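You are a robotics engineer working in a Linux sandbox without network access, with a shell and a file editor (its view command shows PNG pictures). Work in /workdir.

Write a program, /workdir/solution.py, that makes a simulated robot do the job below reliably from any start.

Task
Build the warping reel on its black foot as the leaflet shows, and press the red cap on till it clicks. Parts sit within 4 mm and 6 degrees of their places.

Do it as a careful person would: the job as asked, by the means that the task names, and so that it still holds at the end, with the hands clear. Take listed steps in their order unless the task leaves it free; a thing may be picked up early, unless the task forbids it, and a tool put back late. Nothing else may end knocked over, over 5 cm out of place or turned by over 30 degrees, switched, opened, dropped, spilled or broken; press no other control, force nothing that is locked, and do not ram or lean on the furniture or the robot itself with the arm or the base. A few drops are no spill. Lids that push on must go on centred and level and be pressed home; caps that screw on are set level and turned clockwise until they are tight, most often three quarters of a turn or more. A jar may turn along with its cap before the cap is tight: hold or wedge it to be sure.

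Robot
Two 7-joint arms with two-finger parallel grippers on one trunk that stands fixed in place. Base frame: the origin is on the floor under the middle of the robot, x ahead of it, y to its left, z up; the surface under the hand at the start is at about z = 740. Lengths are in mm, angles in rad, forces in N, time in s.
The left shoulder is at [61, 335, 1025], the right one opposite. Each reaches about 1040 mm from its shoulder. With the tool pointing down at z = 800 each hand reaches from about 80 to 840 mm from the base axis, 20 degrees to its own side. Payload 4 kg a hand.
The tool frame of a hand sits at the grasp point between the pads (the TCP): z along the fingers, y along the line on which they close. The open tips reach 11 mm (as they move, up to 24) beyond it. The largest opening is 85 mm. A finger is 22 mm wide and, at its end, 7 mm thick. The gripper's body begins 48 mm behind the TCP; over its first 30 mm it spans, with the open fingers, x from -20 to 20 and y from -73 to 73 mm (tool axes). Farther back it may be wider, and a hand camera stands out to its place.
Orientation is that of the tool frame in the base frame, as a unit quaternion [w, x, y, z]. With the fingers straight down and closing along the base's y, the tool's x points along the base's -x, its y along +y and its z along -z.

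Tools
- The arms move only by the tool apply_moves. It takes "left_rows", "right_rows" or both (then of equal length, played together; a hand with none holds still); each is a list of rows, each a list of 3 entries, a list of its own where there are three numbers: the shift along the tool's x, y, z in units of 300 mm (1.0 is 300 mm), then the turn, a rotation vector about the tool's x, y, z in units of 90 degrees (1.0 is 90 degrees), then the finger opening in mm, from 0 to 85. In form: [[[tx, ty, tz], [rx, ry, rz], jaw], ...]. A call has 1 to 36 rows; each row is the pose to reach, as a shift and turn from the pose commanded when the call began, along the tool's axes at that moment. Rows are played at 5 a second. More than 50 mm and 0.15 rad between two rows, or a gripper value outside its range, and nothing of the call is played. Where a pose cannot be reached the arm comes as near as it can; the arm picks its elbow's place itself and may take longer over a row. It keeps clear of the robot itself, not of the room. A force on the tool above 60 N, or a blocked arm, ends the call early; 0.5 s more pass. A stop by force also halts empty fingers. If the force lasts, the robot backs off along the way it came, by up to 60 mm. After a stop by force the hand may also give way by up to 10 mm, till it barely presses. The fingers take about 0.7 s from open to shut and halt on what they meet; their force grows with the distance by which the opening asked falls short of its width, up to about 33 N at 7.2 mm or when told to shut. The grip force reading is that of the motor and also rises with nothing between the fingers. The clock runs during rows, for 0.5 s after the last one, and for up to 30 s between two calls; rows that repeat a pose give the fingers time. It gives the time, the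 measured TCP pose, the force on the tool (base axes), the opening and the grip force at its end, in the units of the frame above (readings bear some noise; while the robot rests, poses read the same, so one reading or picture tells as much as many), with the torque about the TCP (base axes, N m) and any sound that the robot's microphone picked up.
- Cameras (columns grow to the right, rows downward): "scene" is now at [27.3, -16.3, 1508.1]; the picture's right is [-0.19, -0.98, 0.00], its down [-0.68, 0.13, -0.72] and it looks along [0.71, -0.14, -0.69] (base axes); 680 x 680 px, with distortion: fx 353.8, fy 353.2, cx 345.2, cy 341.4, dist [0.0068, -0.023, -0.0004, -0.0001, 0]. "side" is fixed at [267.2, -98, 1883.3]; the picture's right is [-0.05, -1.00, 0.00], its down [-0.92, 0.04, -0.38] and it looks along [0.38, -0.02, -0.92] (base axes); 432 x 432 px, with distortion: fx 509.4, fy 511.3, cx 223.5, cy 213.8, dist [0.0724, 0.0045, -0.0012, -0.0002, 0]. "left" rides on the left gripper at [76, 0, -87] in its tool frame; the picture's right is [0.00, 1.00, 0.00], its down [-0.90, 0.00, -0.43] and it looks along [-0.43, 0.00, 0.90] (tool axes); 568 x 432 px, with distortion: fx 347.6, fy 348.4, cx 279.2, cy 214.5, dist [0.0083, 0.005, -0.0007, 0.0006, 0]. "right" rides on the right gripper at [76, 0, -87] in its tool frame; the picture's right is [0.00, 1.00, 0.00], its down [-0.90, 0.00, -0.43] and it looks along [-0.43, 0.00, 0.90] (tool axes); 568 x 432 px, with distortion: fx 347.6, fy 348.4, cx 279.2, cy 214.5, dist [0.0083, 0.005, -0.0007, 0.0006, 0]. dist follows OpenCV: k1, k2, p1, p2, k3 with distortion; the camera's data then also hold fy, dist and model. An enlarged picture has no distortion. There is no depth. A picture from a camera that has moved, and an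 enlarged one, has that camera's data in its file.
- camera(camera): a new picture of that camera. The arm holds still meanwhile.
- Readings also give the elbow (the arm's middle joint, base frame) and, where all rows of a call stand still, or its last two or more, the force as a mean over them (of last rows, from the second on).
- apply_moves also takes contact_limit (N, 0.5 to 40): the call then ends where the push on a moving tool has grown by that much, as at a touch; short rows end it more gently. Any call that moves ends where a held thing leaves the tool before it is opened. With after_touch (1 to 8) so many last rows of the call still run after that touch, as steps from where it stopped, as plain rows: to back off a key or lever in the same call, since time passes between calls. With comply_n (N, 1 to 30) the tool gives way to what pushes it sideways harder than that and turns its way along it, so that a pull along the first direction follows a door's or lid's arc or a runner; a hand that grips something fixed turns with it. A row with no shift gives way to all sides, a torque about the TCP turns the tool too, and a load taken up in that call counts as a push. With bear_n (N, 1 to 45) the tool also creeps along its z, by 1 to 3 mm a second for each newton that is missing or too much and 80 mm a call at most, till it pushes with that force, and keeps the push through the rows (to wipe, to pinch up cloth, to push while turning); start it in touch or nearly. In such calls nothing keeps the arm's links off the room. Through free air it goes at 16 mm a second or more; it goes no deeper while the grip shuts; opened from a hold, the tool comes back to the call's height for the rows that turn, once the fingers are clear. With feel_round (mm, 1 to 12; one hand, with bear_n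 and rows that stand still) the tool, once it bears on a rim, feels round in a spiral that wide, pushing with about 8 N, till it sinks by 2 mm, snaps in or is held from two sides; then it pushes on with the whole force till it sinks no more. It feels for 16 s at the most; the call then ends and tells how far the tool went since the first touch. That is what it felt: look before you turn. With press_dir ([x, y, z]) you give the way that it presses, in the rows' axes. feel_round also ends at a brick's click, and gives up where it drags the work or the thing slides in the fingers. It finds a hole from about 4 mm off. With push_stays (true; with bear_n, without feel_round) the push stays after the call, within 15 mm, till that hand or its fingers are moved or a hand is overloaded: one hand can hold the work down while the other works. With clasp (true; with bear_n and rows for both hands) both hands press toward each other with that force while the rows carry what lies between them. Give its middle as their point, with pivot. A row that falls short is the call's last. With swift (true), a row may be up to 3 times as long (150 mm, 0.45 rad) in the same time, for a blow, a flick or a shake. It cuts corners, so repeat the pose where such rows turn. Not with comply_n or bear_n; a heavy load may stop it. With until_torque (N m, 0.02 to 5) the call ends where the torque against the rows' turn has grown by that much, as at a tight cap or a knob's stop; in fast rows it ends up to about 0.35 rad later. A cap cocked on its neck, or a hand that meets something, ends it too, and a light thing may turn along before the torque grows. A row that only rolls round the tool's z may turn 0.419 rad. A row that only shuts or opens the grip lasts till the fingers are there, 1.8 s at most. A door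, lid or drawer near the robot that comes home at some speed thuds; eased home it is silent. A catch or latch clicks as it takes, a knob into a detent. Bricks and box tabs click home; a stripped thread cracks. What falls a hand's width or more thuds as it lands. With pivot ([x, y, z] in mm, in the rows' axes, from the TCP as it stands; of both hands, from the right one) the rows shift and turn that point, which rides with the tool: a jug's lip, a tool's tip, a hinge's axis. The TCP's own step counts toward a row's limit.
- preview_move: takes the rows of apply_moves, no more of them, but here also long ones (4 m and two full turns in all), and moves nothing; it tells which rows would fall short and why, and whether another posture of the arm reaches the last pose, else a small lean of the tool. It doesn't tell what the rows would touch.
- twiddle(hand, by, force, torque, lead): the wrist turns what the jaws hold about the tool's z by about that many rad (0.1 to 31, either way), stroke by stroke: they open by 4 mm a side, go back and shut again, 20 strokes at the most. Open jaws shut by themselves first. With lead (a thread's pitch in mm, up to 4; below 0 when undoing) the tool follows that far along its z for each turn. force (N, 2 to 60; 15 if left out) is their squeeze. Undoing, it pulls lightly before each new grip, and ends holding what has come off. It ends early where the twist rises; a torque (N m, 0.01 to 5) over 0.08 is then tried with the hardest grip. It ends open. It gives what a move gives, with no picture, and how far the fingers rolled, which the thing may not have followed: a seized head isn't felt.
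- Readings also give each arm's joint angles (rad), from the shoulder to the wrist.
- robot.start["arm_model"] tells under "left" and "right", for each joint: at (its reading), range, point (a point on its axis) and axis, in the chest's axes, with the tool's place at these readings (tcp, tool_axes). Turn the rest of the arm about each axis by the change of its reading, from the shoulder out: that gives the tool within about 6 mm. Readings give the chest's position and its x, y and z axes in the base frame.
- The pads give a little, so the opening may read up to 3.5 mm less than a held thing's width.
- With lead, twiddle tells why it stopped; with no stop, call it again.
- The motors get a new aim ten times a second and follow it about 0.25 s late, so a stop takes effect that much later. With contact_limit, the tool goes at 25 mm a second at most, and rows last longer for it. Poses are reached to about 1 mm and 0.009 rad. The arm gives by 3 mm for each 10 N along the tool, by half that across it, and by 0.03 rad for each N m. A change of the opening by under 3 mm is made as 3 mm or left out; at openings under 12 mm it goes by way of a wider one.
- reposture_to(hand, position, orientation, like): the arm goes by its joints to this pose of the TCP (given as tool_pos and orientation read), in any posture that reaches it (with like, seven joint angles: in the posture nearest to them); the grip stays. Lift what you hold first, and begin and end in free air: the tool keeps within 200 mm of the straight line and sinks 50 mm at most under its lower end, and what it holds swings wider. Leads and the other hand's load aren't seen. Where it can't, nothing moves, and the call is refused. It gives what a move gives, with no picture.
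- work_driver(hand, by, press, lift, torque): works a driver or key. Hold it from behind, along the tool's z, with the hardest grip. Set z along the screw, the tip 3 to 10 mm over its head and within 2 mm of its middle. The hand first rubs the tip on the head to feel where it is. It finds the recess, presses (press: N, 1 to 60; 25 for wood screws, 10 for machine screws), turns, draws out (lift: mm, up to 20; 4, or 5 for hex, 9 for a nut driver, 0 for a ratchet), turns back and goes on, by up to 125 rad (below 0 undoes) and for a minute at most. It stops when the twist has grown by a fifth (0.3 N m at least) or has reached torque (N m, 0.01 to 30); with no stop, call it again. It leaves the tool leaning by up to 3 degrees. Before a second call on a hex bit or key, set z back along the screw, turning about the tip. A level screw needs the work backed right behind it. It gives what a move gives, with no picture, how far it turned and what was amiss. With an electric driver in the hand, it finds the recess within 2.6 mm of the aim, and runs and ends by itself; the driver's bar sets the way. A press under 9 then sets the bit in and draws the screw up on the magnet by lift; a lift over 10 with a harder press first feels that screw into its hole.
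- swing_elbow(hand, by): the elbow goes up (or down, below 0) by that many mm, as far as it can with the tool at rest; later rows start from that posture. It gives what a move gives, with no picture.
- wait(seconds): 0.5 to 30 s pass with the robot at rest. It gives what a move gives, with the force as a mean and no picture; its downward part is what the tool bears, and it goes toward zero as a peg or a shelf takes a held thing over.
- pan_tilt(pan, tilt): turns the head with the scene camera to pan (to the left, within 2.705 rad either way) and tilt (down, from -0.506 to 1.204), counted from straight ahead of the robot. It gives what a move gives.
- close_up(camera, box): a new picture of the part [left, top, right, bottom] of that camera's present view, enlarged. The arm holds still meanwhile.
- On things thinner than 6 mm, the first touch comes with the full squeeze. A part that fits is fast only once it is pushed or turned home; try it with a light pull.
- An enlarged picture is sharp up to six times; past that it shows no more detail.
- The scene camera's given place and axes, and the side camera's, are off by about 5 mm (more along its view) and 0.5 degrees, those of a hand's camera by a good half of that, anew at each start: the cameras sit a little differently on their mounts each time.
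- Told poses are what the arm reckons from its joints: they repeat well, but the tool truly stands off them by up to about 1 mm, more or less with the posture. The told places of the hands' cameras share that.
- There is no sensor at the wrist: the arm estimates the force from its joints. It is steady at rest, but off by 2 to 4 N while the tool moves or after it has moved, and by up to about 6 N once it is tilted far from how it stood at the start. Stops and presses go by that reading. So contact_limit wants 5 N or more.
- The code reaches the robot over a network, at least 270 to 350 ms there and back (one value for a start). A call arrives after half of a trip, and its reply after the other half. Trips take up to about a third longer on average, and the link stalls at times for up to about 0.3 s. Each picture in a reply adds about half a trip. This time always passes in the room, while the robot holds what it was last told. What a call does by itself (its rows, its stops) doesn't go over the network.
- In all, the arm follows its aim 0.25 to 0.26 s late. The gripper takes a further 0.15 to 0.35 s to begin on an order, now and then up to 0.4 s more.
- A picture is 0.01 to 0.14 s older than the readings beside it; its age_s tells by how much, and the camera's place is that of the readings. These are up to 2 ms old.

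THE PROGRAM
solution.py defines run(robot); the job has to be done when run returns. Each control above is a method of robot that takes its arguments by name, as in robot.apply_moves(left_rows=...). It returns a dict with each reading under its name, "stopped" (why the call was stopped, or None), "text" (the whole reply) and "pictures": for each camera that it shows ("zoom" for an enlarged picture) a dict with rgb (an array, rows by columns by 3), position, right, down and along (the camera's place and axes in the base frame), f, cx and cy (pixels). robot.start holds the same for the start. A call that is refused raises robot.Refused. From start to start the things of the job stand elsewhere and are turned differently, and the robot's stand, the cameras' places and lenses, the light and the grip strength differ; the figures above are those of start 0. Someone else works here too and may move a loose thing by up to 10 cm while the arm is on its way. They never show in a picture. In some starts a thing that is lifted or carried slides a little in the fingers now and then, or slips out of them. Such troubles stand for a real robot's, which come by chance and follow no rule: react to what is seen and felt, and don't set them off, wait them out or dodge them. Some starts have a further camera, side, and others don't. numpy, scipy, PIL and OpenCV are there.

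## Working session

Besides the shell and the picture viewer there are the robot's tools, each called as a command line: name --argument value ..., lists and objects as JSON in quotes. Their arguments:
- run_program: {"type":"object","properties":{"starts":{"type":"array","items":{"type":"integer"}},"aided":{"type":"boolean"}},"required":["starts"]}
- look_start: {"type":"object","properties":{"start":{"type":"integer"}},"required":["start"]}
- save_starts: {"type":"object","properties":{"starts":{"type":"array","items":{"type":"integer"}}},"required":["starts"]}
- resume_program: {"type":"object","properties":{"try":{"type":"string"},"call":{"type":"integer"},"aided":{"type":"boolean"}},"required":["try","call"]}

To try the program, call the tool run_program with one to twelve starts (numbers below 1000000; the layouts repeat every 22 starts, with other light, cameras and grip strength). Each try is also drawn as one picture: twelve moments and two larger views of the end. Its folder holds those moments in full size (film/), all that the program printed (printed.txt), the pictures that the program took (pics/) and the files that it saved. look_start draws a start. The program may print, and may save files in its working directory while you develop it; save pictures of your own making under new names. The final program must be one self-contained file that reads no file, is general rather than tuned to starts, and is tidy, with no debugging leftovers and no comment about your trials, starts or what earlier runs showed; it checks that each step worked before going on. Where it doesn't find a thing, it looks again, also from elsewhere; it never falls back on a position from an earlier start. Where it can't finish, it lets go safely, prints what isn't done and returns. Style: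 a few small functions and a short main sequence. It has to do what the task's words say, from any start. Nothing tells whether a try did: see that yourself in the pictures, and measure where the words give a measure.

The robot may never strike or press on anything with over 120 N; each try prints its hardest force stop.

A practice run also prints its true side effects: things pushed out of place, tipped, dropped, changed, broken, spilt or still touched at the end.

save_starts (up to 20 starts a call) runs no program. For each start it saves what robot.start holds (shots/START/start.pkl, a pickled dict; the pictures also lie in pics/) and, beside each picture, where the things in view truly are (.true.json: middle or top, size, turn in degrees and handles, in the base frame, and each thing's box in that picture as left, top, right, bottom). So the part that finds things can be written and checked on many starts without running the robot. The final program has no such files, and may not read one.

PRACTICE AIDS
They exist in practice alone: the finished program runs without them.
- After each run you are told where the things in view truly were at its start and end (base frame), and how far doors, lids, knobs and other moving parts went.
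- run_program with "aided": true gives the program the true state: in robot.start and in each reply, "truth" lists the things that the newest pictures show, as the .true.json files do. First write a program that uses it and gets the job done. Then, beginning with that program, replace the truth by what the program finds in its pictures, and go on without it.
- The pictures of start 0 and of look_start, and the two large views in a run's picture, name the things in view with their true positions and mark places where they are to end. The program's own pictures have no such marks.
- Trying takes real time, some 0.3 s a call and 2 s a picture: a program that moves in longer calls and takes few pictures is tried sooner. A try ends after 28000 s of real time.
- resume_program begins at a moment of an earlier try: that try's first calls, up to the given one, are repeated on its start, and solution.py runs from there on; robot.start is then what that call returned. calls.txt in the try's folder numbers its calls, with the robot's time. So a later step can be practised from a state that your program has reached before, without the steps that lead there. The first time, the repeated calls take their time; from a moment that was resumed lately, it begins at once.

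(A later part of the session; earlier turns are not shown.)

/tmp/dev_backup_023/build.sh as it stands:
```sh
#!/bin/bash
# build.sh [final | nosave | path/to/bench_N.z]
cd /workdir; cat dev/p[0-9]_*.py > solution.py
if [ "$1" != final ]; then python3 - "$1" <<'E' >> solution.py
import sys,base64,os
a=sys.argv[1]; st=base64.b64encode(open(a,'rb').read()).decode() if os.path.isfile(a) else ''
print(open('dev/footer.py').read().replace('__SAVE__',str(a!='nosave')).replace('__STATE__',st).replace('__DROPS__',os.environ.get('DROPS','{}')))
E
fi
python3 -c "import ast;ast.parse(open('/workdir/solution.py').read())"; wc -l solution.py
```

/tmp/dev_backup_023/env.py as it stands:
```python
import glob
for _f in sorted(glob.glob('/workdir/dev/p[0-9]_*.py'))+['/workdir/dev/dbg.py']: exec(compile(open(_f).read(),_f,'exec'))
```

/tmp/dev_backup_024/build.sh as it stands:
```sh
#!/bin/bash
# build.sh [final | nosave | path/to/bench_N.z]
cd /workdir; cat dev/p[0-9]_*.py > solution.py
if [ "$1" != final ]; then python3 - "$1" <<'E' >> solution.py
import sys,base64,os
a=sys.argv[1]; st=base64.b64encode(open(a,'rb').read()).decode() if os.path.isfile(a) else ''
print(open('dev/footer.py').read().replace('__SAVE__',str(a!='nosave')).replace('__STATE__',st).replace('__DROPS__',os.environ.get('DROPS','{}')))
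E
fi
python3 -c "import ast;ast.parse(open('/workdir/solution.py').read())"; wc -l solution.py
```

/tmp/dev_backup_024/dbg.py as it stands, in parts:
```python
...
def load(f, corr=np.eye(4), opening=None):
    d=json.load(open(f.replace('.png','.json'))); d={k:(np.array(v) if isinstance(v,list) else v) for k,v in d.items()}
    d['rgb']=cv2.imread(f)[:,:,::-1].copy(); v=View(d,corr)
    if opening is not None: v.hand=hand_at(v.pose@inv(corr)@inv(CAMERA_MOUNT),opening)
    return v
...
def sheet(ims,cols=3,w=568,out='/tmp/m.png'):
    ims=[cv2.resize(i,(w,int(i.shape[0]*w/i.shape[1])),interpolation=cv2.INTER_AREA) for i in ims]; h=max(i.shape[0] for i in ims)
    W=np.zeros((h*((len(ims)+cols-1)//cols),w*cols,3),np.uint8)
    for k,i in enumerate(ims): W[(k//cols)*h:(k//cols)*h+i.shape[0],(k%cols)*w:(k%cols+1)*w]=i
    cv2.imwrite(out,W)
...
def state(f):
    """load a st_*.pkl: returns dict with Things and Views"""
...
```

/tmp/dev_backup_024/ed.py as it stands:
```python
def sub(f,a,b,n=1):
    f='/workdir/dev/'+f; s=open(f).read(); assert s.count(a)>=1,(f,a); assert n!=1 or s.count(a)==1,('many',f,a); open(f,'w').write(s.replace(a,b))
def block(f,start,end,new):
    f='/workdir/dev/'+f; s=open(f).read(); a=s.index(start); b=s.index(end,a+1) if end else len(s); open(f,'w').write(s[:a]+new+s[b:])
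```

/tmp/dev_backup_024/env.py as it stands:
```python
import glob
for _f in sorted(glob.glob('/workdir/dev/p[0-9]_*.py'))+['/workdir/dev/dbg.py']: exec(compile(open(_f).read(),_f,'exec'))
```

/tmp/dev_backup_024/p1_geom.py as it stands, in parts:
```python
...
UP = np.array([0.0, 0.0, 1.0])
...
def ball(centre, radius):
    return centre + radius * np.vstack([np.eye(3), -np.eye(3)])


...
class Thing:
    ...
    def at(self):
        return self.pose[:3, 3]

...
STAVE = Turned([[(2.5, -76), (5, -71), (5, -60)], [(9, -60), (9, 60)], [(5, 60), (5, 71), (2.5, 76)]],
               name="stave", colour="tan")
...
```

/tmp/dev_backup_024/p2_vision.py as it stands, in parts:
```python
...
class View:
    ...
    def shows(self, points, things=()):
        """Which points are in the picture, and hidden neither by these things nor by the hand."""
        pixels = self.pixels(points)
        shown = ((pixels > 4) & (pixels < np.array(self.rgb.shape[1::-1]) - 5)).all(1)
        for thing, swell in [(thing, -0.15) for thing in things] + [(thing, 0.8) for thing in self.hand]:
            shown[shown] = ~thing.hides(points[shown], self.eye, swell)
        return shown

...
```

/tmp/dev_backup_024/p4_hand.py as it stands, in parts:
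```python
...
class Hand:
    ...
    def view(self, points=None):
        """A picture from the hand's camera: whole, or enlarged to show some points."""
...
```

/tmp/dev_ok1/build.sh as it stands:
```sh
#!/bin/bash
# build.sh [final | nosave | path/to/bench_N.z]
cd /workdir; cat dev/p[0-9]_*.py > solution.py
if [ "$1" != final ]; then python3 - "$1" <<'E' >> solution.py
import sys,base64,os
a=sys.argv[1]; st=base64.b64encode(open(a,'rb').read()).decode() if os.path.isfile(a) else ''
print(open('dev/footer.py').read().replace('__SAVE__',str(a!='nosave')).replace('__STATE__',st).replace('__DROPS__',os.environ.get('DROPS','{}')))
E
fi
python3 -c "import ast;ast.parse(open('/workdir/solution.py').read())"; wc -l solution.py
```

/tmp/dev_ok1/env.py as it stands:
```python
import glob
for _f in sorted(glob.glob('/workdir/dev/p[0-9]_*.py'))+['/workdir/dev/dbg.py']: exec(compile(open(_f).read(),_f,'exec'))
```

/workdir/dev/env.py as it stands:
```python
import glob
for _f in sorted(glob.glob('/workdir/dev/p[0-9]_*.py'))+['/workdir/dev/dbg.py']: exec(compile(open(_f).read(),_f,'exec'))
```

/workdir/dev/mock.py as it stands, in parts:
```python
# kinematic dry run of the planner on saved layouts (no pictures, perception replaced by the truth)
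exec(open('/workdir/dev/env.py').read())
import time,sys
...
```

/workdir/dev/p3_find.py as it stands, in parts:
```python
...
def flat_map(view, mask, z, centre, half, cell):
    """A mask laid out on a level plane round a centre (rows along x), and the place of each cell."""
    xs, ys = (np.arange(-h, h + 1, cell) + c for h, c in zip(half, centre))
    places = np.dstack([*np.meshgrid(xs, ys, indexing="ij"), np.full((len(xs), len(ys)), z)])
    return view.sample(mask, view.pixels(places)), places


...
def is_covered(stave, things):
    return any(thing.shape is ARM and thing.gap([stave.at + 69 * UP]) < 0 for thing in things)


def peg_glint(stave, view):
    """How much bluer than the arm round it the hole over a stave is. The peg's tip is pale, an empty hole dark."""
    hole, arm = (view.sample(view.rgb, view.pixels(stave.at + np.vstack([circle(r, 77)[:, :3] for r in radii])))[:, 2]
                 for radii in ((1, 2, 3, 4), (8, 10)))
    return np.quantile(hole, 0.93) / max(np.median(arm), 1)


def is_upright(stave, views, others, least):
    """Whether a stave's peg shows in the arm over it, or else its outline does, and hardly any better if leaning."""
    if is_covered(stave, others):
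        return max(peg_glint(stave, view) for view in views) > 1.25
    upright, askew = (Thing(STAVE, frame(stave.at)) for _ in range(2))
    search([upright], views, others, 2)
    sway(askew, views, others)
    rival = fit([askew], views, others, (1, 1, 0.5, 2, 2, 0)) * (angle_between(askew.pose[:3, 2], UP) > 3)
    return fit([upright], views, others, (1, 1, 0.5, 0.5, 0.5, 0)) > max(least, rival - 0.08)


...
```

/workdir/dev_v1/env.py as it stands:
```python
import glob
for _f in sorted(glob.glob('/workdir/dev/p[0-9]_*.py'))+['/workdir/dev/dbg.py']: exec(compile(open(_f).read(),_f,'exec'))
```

```bash
cd /workdir; cat > /tmp/t9.py <<'E'
exec(open('/workdir/dev/env.py').read())
def darkness(stave,view,r,ch):
    top=flat_map(view,view.rgb[...,ch].copy() if ch>=0 else view.rgb.mean(2),stave.at[2]+77,stave.at[:2],(9,9),1)[0]
    disc=(np.hypot(*np.mgrid[-5:6,-5:6])<r).astype(np.float32)
    return cv2.filter2D(top,-1,disc/disc.sum())[4:-4,4:-4].min()/np.median(top)
ims=[];rows=[]
for f in sorted(glob.glob('/workdir/runs/02[2-9]_*/st_*_upright.pkl')+glob.glob('/workdir/runs/02[234]_*/st_*_scan_ARM.pkl')+glob.glob('/workdir/runs/02[234]_*/st_*_held.pkl')+glob.glob('/workdir/runs/02[234]_*/st_*_seated.pkl')):
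    d=pickle.load(open(f,'rb'))
    if len(d['built'])<8: continue
    s=state(f); v=s['views'][0]; st=[t for t in s['built'] if t.shape is STAVE and is_covered(t,s['built'])]
    held=[h for h in s['held'].values() if h]
    vis=[t for t in st if v.shows(t.at+ball(0,11)*(1,1,0)+78.5*UP,held).all()]
    for t in vis:
        m=[round(float(darkness(t,v,r,c)),2) for r,c in ((3.2,2),(4.2,2),(5.1,2),(4.2,-1))]+[round(float(peg_glint(t,v)),2)]
        im=np.clip(flat_map(v,v.rgb,t.at[2]+77,t.at[:2],(16,16),0.2)[0],0,255).astype(np.uint8)[::-1,::-1,::-1].copy()
        cv2.putText(im,str(m[1]),(2,14),0,0.5,(0,0,0),1); rows.append((m,f[14:45],im))
rows.sort(key=lambda r:r[0][1])
for m,f,im in rows[:16]+rows[-2:]: print(m,f)
sheet([r[2] for r in rows[:40]],10,150)
E
OMP_NUM_THREADS=2 python3 /tmp/t9.py
```

```text
[0.08, 0.09, 0.12, 0.21, 1.25] 026_start19/st_330_upright.pkl
[0.1, 0.12, 0.19, 0.24, 0.97] 024_start19/st_345_held.pkl
[0.2, 0.35, 0.47, 0.36, 1.72] 026_start19/st_330_upright.pkl
[0.25, 0.37, 0.42, 0.4, 1.35] 023_start11/st_290_seated.pkl
[0.22, 0.37, 0.43, 0.38, 1.74] 026_start19/st_330_upright.pkl
[0.2, 0.38, 0.5, 0.38, 1.98] 025_start19/st_319_upright.pkl
[0.22, 0.39, 0.52, 0.4, 1.75] 025_start19/st_291_upright.pkl
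[0.22, 0.4, 0.57, 0.42, 2.04] 025_start19/st_319_upright.pkl
[0.25, 0.41, 0.47, 0.42, 1.7] 022_start6/st_264_seated.pkl
[0.27, 0.41, 0.47, 0.44, 1.45] 024_start19/st_345_held.pkl
[0.27, 0.41, 0.46, 0.42, 1.68] 025_start19/st_319_upright.pkl
[0.26, 0.42, 0.5, 0.44, 1.6] 024_start19/st_326_seated.pkl
[0.31, 0.43, 0.53, 0.48, 1.48] 022_start7/st_282_seated.pkl
[0.29, 0.43, 0.48, 0.45, 1.46] 024_start15/st_283_held.pkl
[0.29, 0.45, 0.51, 0.42, 1.75] 023_start11/st_310_held.pkl
[0.31, 0.46, 0.58, 0.48, 1.8] 023_start8/st_289_seated.pkl
[0.7, 0.76, 0.82, 0.81, 0.96] 024_start14/st_312_scan_ARM.pkl
[0.68, 0.76, 0.78, 0.73, 1.91] 024_start19/st_283_held.pkl
```

View /tmp/m.png

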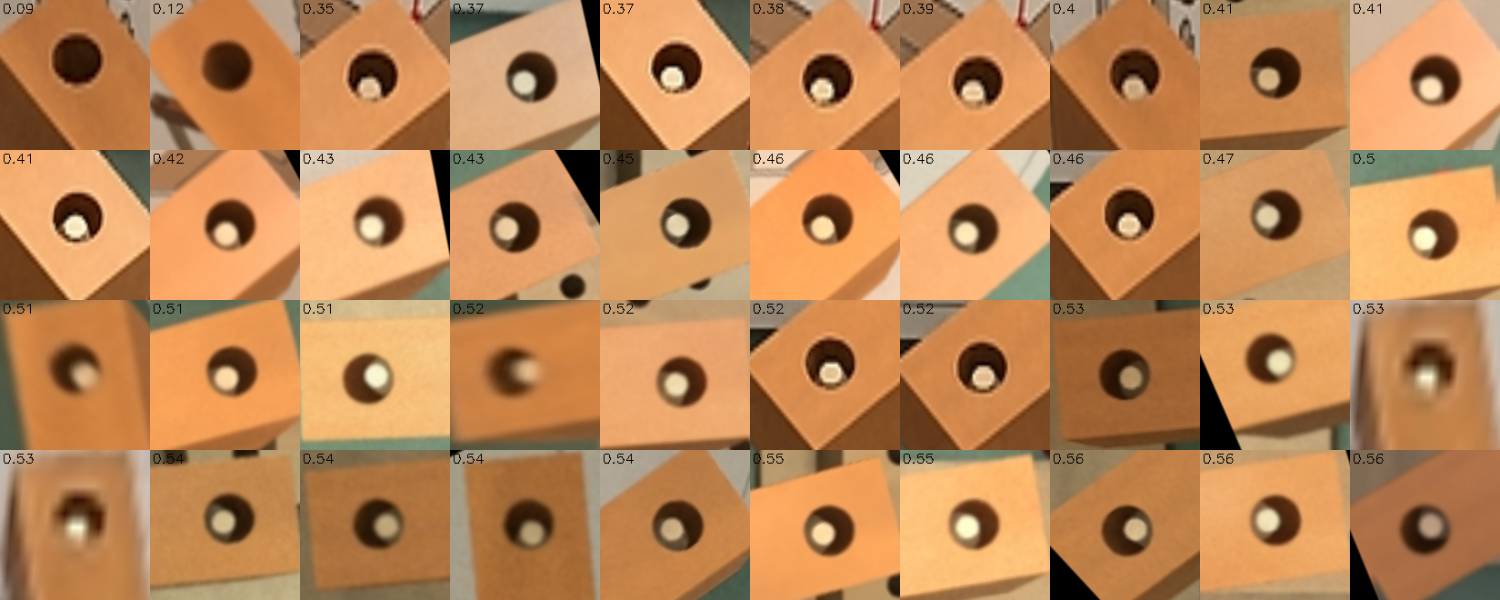

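```bash
cd /workdir; python3 - <<'E'
s=open('/tmp/t9.py').read()
s=s.replace("    return cv2.filter2D(top,-1,disc/disc.sum())[4:-4,4:-4].min()/np.median(top)","    return cv2.dilate(top,cv2.getStructuringElement(cv2.MORPH_ELLIPSE,(r,r))).min()/np.median(top)").replace("((3.2,2),(4.2,2),(5.1,2),(4.2,-1))","((7,2),(9,2),(7,-1),(9,-1))")
open('/tmp/t9.py','w').write(s)
E
OMP_NUM_THREADS=2 python3 /tmp/t9.py
```

```text
[0.13, 0.18, 0.23, 0.31, 1.25] 026_start19/st_330_upright.pkl
[0.18, 0.29, 0.28, 0.42, 0.97] 024_start19/st_345_held.pkl
[0.95, 0.96, 0.99, 0.99, 1.75] 024_start14/st_297_held.pkl
[0.95, 0.96, 0.9, 1.0, 2.48] 024_start32/st_276_scan_ARM.pkl
[0.96, 0.96, 0.96, 0.97, 1.91] 024_start32/st_297_held.pkl
[0.96, 0.97, 0.98, 1.0, 1.82] 024_start14/st_309_seated.pkl
[0.95, 0.97, 0.94, 1.0, 0.96] 024_start14/st_312_scan_ARM.pkl
[0.98, 0.98, 0.98, 0.99, 1.77] 023_start12/st_264_held.pkl
[0.97, 0.98, 0.93, 0.97, 1.93] 023_start13/st_268_seated.pkl
[0.98, 0.98, 0.85, 0.99, 1.8] 023_start8/st_289_seated.pkl
[0.83, 0.98, 0.88, 0.99, 0.92] 024_start14/st_312_scan_ARM.pkl
[0.98, 0.98, 0.99, 1.0, 1.86] 024_start14/st_331_held.pkl
[0.97, 0.98, 0.99, 0.99, 1.88] 024_start16/st_266_seated.pkl
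[0.97, 0.98, 0.98, 0.99, 1.95] 024_start16/st_289_held.pkl
[0.98, 0.98, 0.94, 0.99, 1.74] 026_start19/st_330_upright.pkl
[0.98, 0.99, 1.0, 1.0, 1.7] 022_start7/st_302_held.pkl
[1.01, 1.05, 0.89, 1.02, 2.12] 022_start6/st_287_held.pkl
[1.03, 1.07, 1.0, 1.04, 2.12] 024_start32/st_276_scan_ARM.pkl
```

```bash
cd /workdir/dev; cat > /tmp/e5.py <<'E'
from ed import *
block('p3_find.py','def peg_glint','def is_upright','''def hole_light(stave, view):
    """How light the hole in the arm over a stave is, next to the arm: dark if it is empty, pale if the peg is in."""
    top = flat_map(view, view.rgb, stave.at[2] + 77, stave.at[:2], (9, 9), 1)[0][..., 2]
    return cv2.dilate(top, cv2.getStructuringElement(cv2.MORPH_ELLIPSE, (7, 7))).min() / max(np.median(top), 1)


''')
sub('p3_find.py','max(peg_glint(stave, view) for view in views) > 1.25','min(hole_light(stave, view) for view in views) > 0.6')
sub('footer.py','peg_glint','hole_light')
E
PYTHONPATH=. python3 /tmp/e5.py; awk 'length>120 {print FILENAME": "FNR}' p[0-9]_*.py; ./build.sh runs/024_start19/bench_327.z
```

```text
2056 solution.py
```

resume_program --try "024_start19" --call 327

```text
start 19: the program ran to its end; ended at 1007 s after 117 calls; force stops 0; side effects: none; picture: runs/027_start19/film.png
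truly, at the start (base frame, mm): reel foot middle [686.0, -42.0, 841.0], turned -19.0 degrees; cross arm middle [646.0, 187.0, 755.0], turned -163.0 degrees; cross arm middle [670.0, 259.0, 755.0], turned 4.0 degrees; cross arm middle [667.0, 315.0, 755.0], turned 4.0 degrees; cross arm middle [664.0, 371.0, 755.0], turned 4.0 degrees; reel stave middle [681.0, -249.0, 824.0], turned -87.0 degrees; reel stave middle [684.0, -308.0, 824.0], turned -87.0 degrees; reel stave middle [739.0, -246.0, 824.0], turned -87.0 degrees; reel stave middle [742.0, -306.0, 824.0], turned -87.0 degrees; white bearing ring middle [601.0, -244.0, 750.0], turned -87.0 degrees; red end cap middle [764.0, -174.0, 749.0], turned -172.0 degrees; arm board middle [669.0, 287.0, 743.0], turned -86.0 degrees; blue towel middle [590.0, 566.0, 766.0], its own corners [[534.0, 480.0, 749.0], [567.0, 535.0, 741.0], [625.0, 650.0, 741.0], [530.0, 530.0, 754.0]], 16% lying open
truly, at the end (base frame, mm): reel foot middle [686.0, -41.0, 841.0], turned -19.0 degrees; cross arm middle [686.0, -41.0, 783.0], turned 129.0 degrees; cross arm middle [686.0, -41.0, 783.0], turned 39.0 degrees; cross arm middle [686.0, -41.0, 921.0], turned -51.0 degrees; cross arm middle [686.0, -41.0, 921.0], turned -141.0 degrees; reel stave middle [759.0, -130.0, 852.0], turned -31.0 degrees; reel stave middle [775.0, 32.0, 852.0], turned -147.0 degrees; reel stave middle [613.0, 47.0, 852.0], turned -17.0 degrees; reel stave middle [597.0, -114.0, 852.0], turned -85.0 degrees; red end cap middle [686.0, -41.0, 941.0], turned 143.0 degrees; blue towel middle [590.0, 566.0, 766.0], its own corners [[534.0, 480.0, 749.0], [567.0, 535.0, 741.0], [625.0, 650.0, 741.0], [530.0, 530.0, 754.0]], 16% lying open
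5 921. ] at [624.5, -54.8, 980.2] head 39 tilt 42 [1.087, 0.983, 0.539, 0.812, 0.295, 1.339, -1.513]
[903s #401] over: off [-0.1 -0.  37.4]
[914s #403]    PRESS {'contact_limit': 16} [645.  -74.5 950.3] [644.9 -74.1 950.8] [0.7, -1.2, 0.8] None
[921s #404]    PRESS {'contact_limit': 16} [645.  -74.5 942.6] [644.7 -74.9 942.3] [-0.1, 0.0, -0.5] None
[923s #405] lowered: True off [-0.3  0.1  0.1] [-1.0, -1.1, 1.4]
[926s #408]    seated? cross arm [686.7, -40.2, 920.7] yaw -140.7 lean [-0.6, -0.3] DOWN 0.87 1.0
[928s #409] SAVED 9 built
[939s #413]    fit follow_foot foot [685.9, -42.2, 740.0] yaw 0.0 lean [-0.0, -0.0] True 0.67
[939s #413]    upright? True 1 [ 759. -132.] 0.73 lean [-2.4 -0. ] 0.69 glint [0.83]
[939s #413]    upright? True 1 [613.  48.] 0.82 lean [-2.4 -0.3] 0.81 glint [1.01]
[939s #413]    upright? False 1 [ 596. -114.] 0.82 lean [-2.4  0.3] 0.82 glint [0.6]
[948s #417]    upright? True 2 [ 596. -114.] 0.75 lean [-0.4  0. ] 0.75 glint [0.99, 1.0]
[948s #417]    upright? True 1 [775.  30.] 0.8 lean [-2.8 -0.4] 0.78 glint [0.94]
[956s #421]    fit inspect rack [671.8, -279.6, 740.0] yaw 2.6 lean [-0.0, -0.0] True 0.8
[956s #421] scan 2 cap sure
[956s #421]       cap [763.2, -174.4, 750.3] yaw 0.0 lean [-0.1, 0.2] True 0.85
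[956s #421]    CPU scan 1.6
[956s #421]    CPU plan 3.0
[956s #421] TAKE cap [763.2, -174.4, 750.3] yaw 0.0 lean [-0.1, 0.2] at [761.4, -182.3, 768.1] head 77 tilt 42
[963s #423]    fit take cap [763.4, -174.1, 750.5] yaw -0.1 lean [0.1, 1.0] True 0.86
[973s #428] took right 21.8 at [761.8, -181.1, 812.9] head 78 tilt 41 [-0.319, 1.255, -0.71, 0.902, -0.049, 0.972, 1.477]
[980s #429]    CPU travel 1.6
[980s #431] held cap [659.4, -57.7, 964.5] yaw -44.7 lean [-0.4, 2.2] moved [-0.9  0.2 -0.8] [-2.   0.  -0.1] 0.83
[980s #431]    fit follow_foot foot [685.5, -42.2, 740.0] yaw 0.0 lean [0.0, 0.0] True 0.76
[980s #431]    fit measure_seat x [686.0, -41.7, 740.1] yaw -0.0 lean [0.0, 0.0] True 0.76
[980s #431] seat [686.  -41.7 941. ] at [653.1, -62.3, 982.4] head 33 tilt 42 [0.244, 0.485, -0.166, 1.731, -0.255, 0.208, 0.44]
[990s #437] over: off [-0.9 -0.4 18.1]
[993s #438] lowered: True off [ 0.2 -0.   2. ] [-2.4, 1.5, 5.8]
[993s #439]    SOUND 'heard' snap ['heard: snap']
[995s #439]    PRESS {'bear_n': 14} [679.7 -47.1 957.2] [679.5 -47.  959.3] [-7.6, -1.3, 13.8] None
[997s #440]    PRESS {'bear_n': 2} [679.5 -47.  959.3] [679.6 -46.7 959.3] [-0.2, 1.6, 1.1] None
[1002s #443] SAVED 10 built
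[1007s #444] END wall 524 cpu 25
```

```bash
cd /workdir; head -62 runs/027_start19/printed.txt | cut -c1-165; sed -i "s#'/workdir/runs/02\[2-9\]_\*/st_\*_upright.pkl')+.*seated.pkl')):#'/workdir/runs/02[2-9]_*/st_*_upright.pkl')):#; s/((7,2),(9,2),(7,-1),(9,-1))/((7,2),(9,2),(7,-1),(9,-1))/; s/+\[round(float(peg_glint(t,v)),2)\]//" /tmp/t9.py; python3 /tmp/t9.py
```

```text
[746s #330]    fit follow_foot foot [685.9, -42.2, 740.0] yaw 0.0 lean [-0.0, -0.0] True 0.68
[746s #330]    upright? True 1 [ 758. -132.] 0.72 lean [-2.5 -0. ] 0.71 glint [0.8]
[746s #330]    upright? True 1 [613.  48.] 0.83 lean [-1.7 -0.3] 0.82 glint [0.98]
[746s #330]    upright? False 1 [774.  30.] 0.66 lean [-7.5  1.3] 0.5 glint [0.14]
[755s #334]    upright? False 2 [774.  30.] 0.38 lean [-10.5   1. ] 0.68 glint [0.14, 0.12]
[755s #334]    seated? stave [763.0, 34.1, 854.2] yaw 0.0 lean [-10.6, 1.3] 0.72 1.0
[755s #334] scan 2 stave sure
[755s #334]       stave [763.0, 34.1, 854.2] yaw 0.0 lean [-10.6, 1.3] True 0.72
[755s #334]       rack [671.2, -280.9, 740.0] yaw 2.6 lean [0.0, 0.0] False 0.74
[755s #334] TAKE cross arm [685.8, -42.4, 921.0] yaw 38.9 lean [-0.0, 0.0] DOWN at [644.6, -75.7, 939.2] head 39 tilt 35
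[768s #338]    fit take cross arm [686.8, -41.3, 921.2] yaw 39.3 lean [-0.1, -0.1] DOWN True 0.86
[780s #344] took right 25.9 at [645.9, -74.7, 979.3] head 39 tilt 35 [0.199, 0.51, -0.162, 1.6, -0.276, 0.483, 0.578]
[788s #346] held cross arm [469.0, 202.0, 775.4] yaw 90.4 lean [0.2, 0.8] DOWN moved [-1.1  0.8 -0.1] [ 0.5 -0.   0. ] 0.92
[802s #354] TAKE stave [763.0, 34.1, 854.2] yaw 0.0 lean [-10.6, 1.3] at [751.2, 35.6, 902.1] head -7 tilt 39
[811s #356]    MISSED right [-0.3  0.6  5.2] [ 0.4 -0.1  0.1] [-0.499, 0.096, 0.14, 1.866, -0.065, 0.925, 0.145] at [400.0, -560.0, 1030.0] head -30 tilt 15 33
[812s #357]    travel right [1.19, 1.66] now 1.69 [-0.492, 0.084, 0.138, 1.861, -0.049, 0.934, 0.131]
[819s #360]    fit take stave [763.2, 34.8, 854.2] yaw 0.5 lean [-10.3, 1.0] True 0.71
[830s #365] took left 17.6 at [744.3, 37.2, 947.0] head -7 tilt 38 [0.471, 0.745, -0.056, 1.304, 0.571, 0.532, -0.794]
[833s #368] held stave [755.0, 40.6, 883.9] yaw -15.1 lean [0.4, -0.2] moved [-0.1  0.3  0.6] [0.  0.3 0. ] 0.75
[833s #368]    fit follow_foot foot [686.2, -41.1, 740.0] yaw 0.0 lean [0.0, -0.0] True 0.74
[833s #368]    fit measure_seat x [772.8, 34.4, 786.6] yaw 41.0 lean [-0.0, -0.0] True 0.75
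[833s #368] seat [772.8  34.4 852. ] at [752.7, 41.2, 933.2] head -22 tilt 28 [0.204, 0.871, -0.44, 1.068, 0.492, 0.801, -0.29]
[842s #374] over: off [-0.3 -0.  25.8]
[846s #375] lowered: True off [ 0.7  0.2 -1.7] [0.3, -1.3, 3.2]
[849s #378]    seated? stave [775.0, 32.5, 853.2] yaw -15.0 lean [0.4, -0.2] 0.77 1.0
[852s #379] SAVED 8 built
[859s #382]    fit follow_foot foot [686.0, -42.3, 740.0] yaw 0.0 lean [-0.0, -0.0] True 0.68
[859s #382]    upright? True 1 [ 760. -131.] 0.74 lean [-8.4  2.1] 0.53 glint [0.71]
[859s #382]    upright? True 1 [612.  47.] 0.83 lean [-1.9 -0.2] 0.83 glint [1.01]
[859s #382]    upright? True 1 [ 596. -114.] 0.83 lean [-0.2 -0.1] 0.83 glint False
[859s #382]    upright? True 1 [775.  30.] 0.69 lean [-0.3 -0.1] 0.68 glint False
[859s #382] TAKE cross arm [470.5, 200.5, 749.0] yaw 90.0 lean [0.0, -0.0] DOWN at [470.5, 254.5, 766.5] head -90 tilt 42
[869s #384]    fit take cross arm [471.2, 198.9, 749.3] yaw 90.0 lean [0.0, 0.0] DOWN True 0.94
[880s #391] took left 25.9 at [471.8, 253.1, 811.5] head -90 tilt 42 [-0.668, 0.869, -0.545, 1.899, -0.464, 0.714, 2.218]
[893s #393]    CPU travel 2.4
[893s #393]    travel left [-0.9, -0.55, 0.3, 0.7] now 1.22 [1.087, 0.983, 0.539, 0.812, 0.295, 1.339, -1.513]
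[893s #395] held cross arm [666.5, -21.2, 962.9] yaw -141.6 lean [-0.5, -0.2] DOWN moved [-0.7 -0.8  0.1] [-0.3  0.3 -0.4] 0.9
[893s #395]    fit follow_foot foot [687.0, -40.7, 740.0] yaw 0.0 lean [-0.0, 0.0] True 0.62
[893s #395]    fit measure_seat x [687.0, -40.5, 740.0] yaw -0.0 lean [0.0, 0.0] True 0.59
[893s #395] seat [687.  -40.5 921. ] at [624.5, -54.8, 980.2] head 39 tilt 42 [1.087, 0.983, 0.539, 0.812, 0.295, 1.339, -1.513]
[903s #401] over: off [-0.1 -0.  37.4]
[914s #403]    PRESS {'contact_limit': 16} [645.  -74.5 950.3] [644.9 -74.1 950.8] [0.7, -1.2, 0.8] None
[921s #404]    PRESS {'contact_limit': 16} [645.  -74.5 942.6] [644.7 -74.9 942.3] [-0.1, 0.0, -0.5] None
[923s #405] lowered: True off [-0.3  0.1  0.1] [-1.0, -1.1, 1.4]
[926s #408]    seated? cross arm [686.7, -40.2, 920.7] yaw -140.7 lean [-0.6, -0.3] DOWN 0.87 1.0
[928s #409] SAVED 9 built
[939s #413]    fit follow_foot foot [685.9, -42.2, 740.0] yaw 0.0 lean [-0.0, -0.0] True 0.67
[939s #413]    upright? True 1 [ 759. -132.] 0.73 lean [-2.4 -0. ] 0.69 glint [0.83]
[939s #413]    upright? True 1 [613.  48.] 0.82 lean [-2.4 -0.3] 0.81 glint [1.01]
[939s #413]    upright? False 1 [ 596. -114.] 0.82 lean [-2.4  0.3] 0.82 glint [0.6]
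[948s #417]    upright? True 2 [ 596. -114.] 0.75 lean [-0.4  0. ] 0.75 glint [0.99, 1.0]
[948s #417]    upright? True 1 [775.  30.] 0.8 lean [-2.8 -0.4] 0.78 glint [0.94]
[956s #421]    fit inspect rack [671.8, -279.6, 740.0] yaw 2.6 lean [-0.0, -0.0] True 0.8
[956s #421] scan 2 cap sure
[956s #421]       cap [763.2, -174.4, 750.3] yaw 0.0 lean [-0.1, 0.2] True 0.85
[956s #421]    CPU scan 1.6
[956s #421]    CPU plan 3.0
[956s #421] TAKE cap [763.2, -174.4, 750.3] yaw 0.0 lean [-0.1, 0.2] at [761.4, -182.3, 768.1] head 77 tilt 42
[963s #423]    fit take cap [763.4, -174.1, 750.5] yaw -0.1 lean [0.1, 1.0] True 0.86
[973s #428] took right 21.8 at [761.8, -181.1, 812.9] head 78 tilt 41 [-0.319, 1.255, -0.71, 0.902, -0.049, 0.972, 1.477]
[980s #429]    CPU travel 1.6
[980s #431] held cap [659.4, -57.7, 964.5] yaw -44.7 lean [-0.4, 2.2] moved [-0.9  0.2 -0.8] [-2.   0.  -0.1] 0.83
[0.14, 0.16, 0.22, 0.32] 027_start19/st_334_upright.pkl
[0.13, 0.18, 0.23, 0.31] 026_start19/st_330_upright.pkl
[0.14, 0.26, 0.23, 0.35] 027_start19/st_330_upright.pkl
[0.98, 0.98, 0.94, 0.99] 026_start19/st_330_upright.pkl
[0.98, 0.99, 0.94, 0.99] 027_start19/st_330_upright.pkl
[0.99, 1.0, 1.0, 1.0] 025_start19/st_319_upright.pkl
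[0.6, 1.0, 0.64, 1.01] 027_start19/st_413_upright.pkl
[0.94, 1.0, 0.66, 1.01] 027_start19/st_413_upright.pkl
[1.0, 1.01, 0.98, 1.0] 025_start19/st_319_upright.pkl
[0.71, 1.01, 0.72, 1.0] 025_start19/st_319_upright.pkl
[0.8, 1.01, 0.75, 1.0] 026_start19/st_330_upright.pkl
[0.99, 1.01, 0.99, 1.01] 027_start19/st_417_upright.pkl
[0.91, 1.02, 0.77, 1.0] 025_start19/st_291_upright.pkl
[1.01, 1.02, 0.95, 1.01] 027_start19/st_413_upright.pkl
[0.8, 1.03, 0.76, 1.0] 027_start19/st_330_upright.pkl
[0.98, 1.03, 1.01, 1.02] 027_start19/st_330_upright.pkl
[0.8, 1.04, 0.74, 1.0] 025_start19/st_319_upright.pkl
[1.0, 1.04, 1.0, 1.0] 026_start19/st_330_upright.pkl
```

```bash
cd /workdir/dev; sed -i 's/MORPH_ELLIPSE, (7, 7))).min()/MORPH_ELLIPSE, (9, 9))).min()/; s/for view in views) > 0.6$/for view in views) > 0.7/' p3_find.py; grep -n "MORPH_ELLIPSE\|hole_light(stave, view) for" p3_find.py; ./build.sh
```

```text
244:    return cv2.dilate(top, cv2.getStructuringElement(cv2.MORPH_ELLIPSE, (9, 9))).min() / max(np.median(top), 1)
250:        return min(hole_light(stave, view) for view in views) > 0.7
2056 solution.py
```

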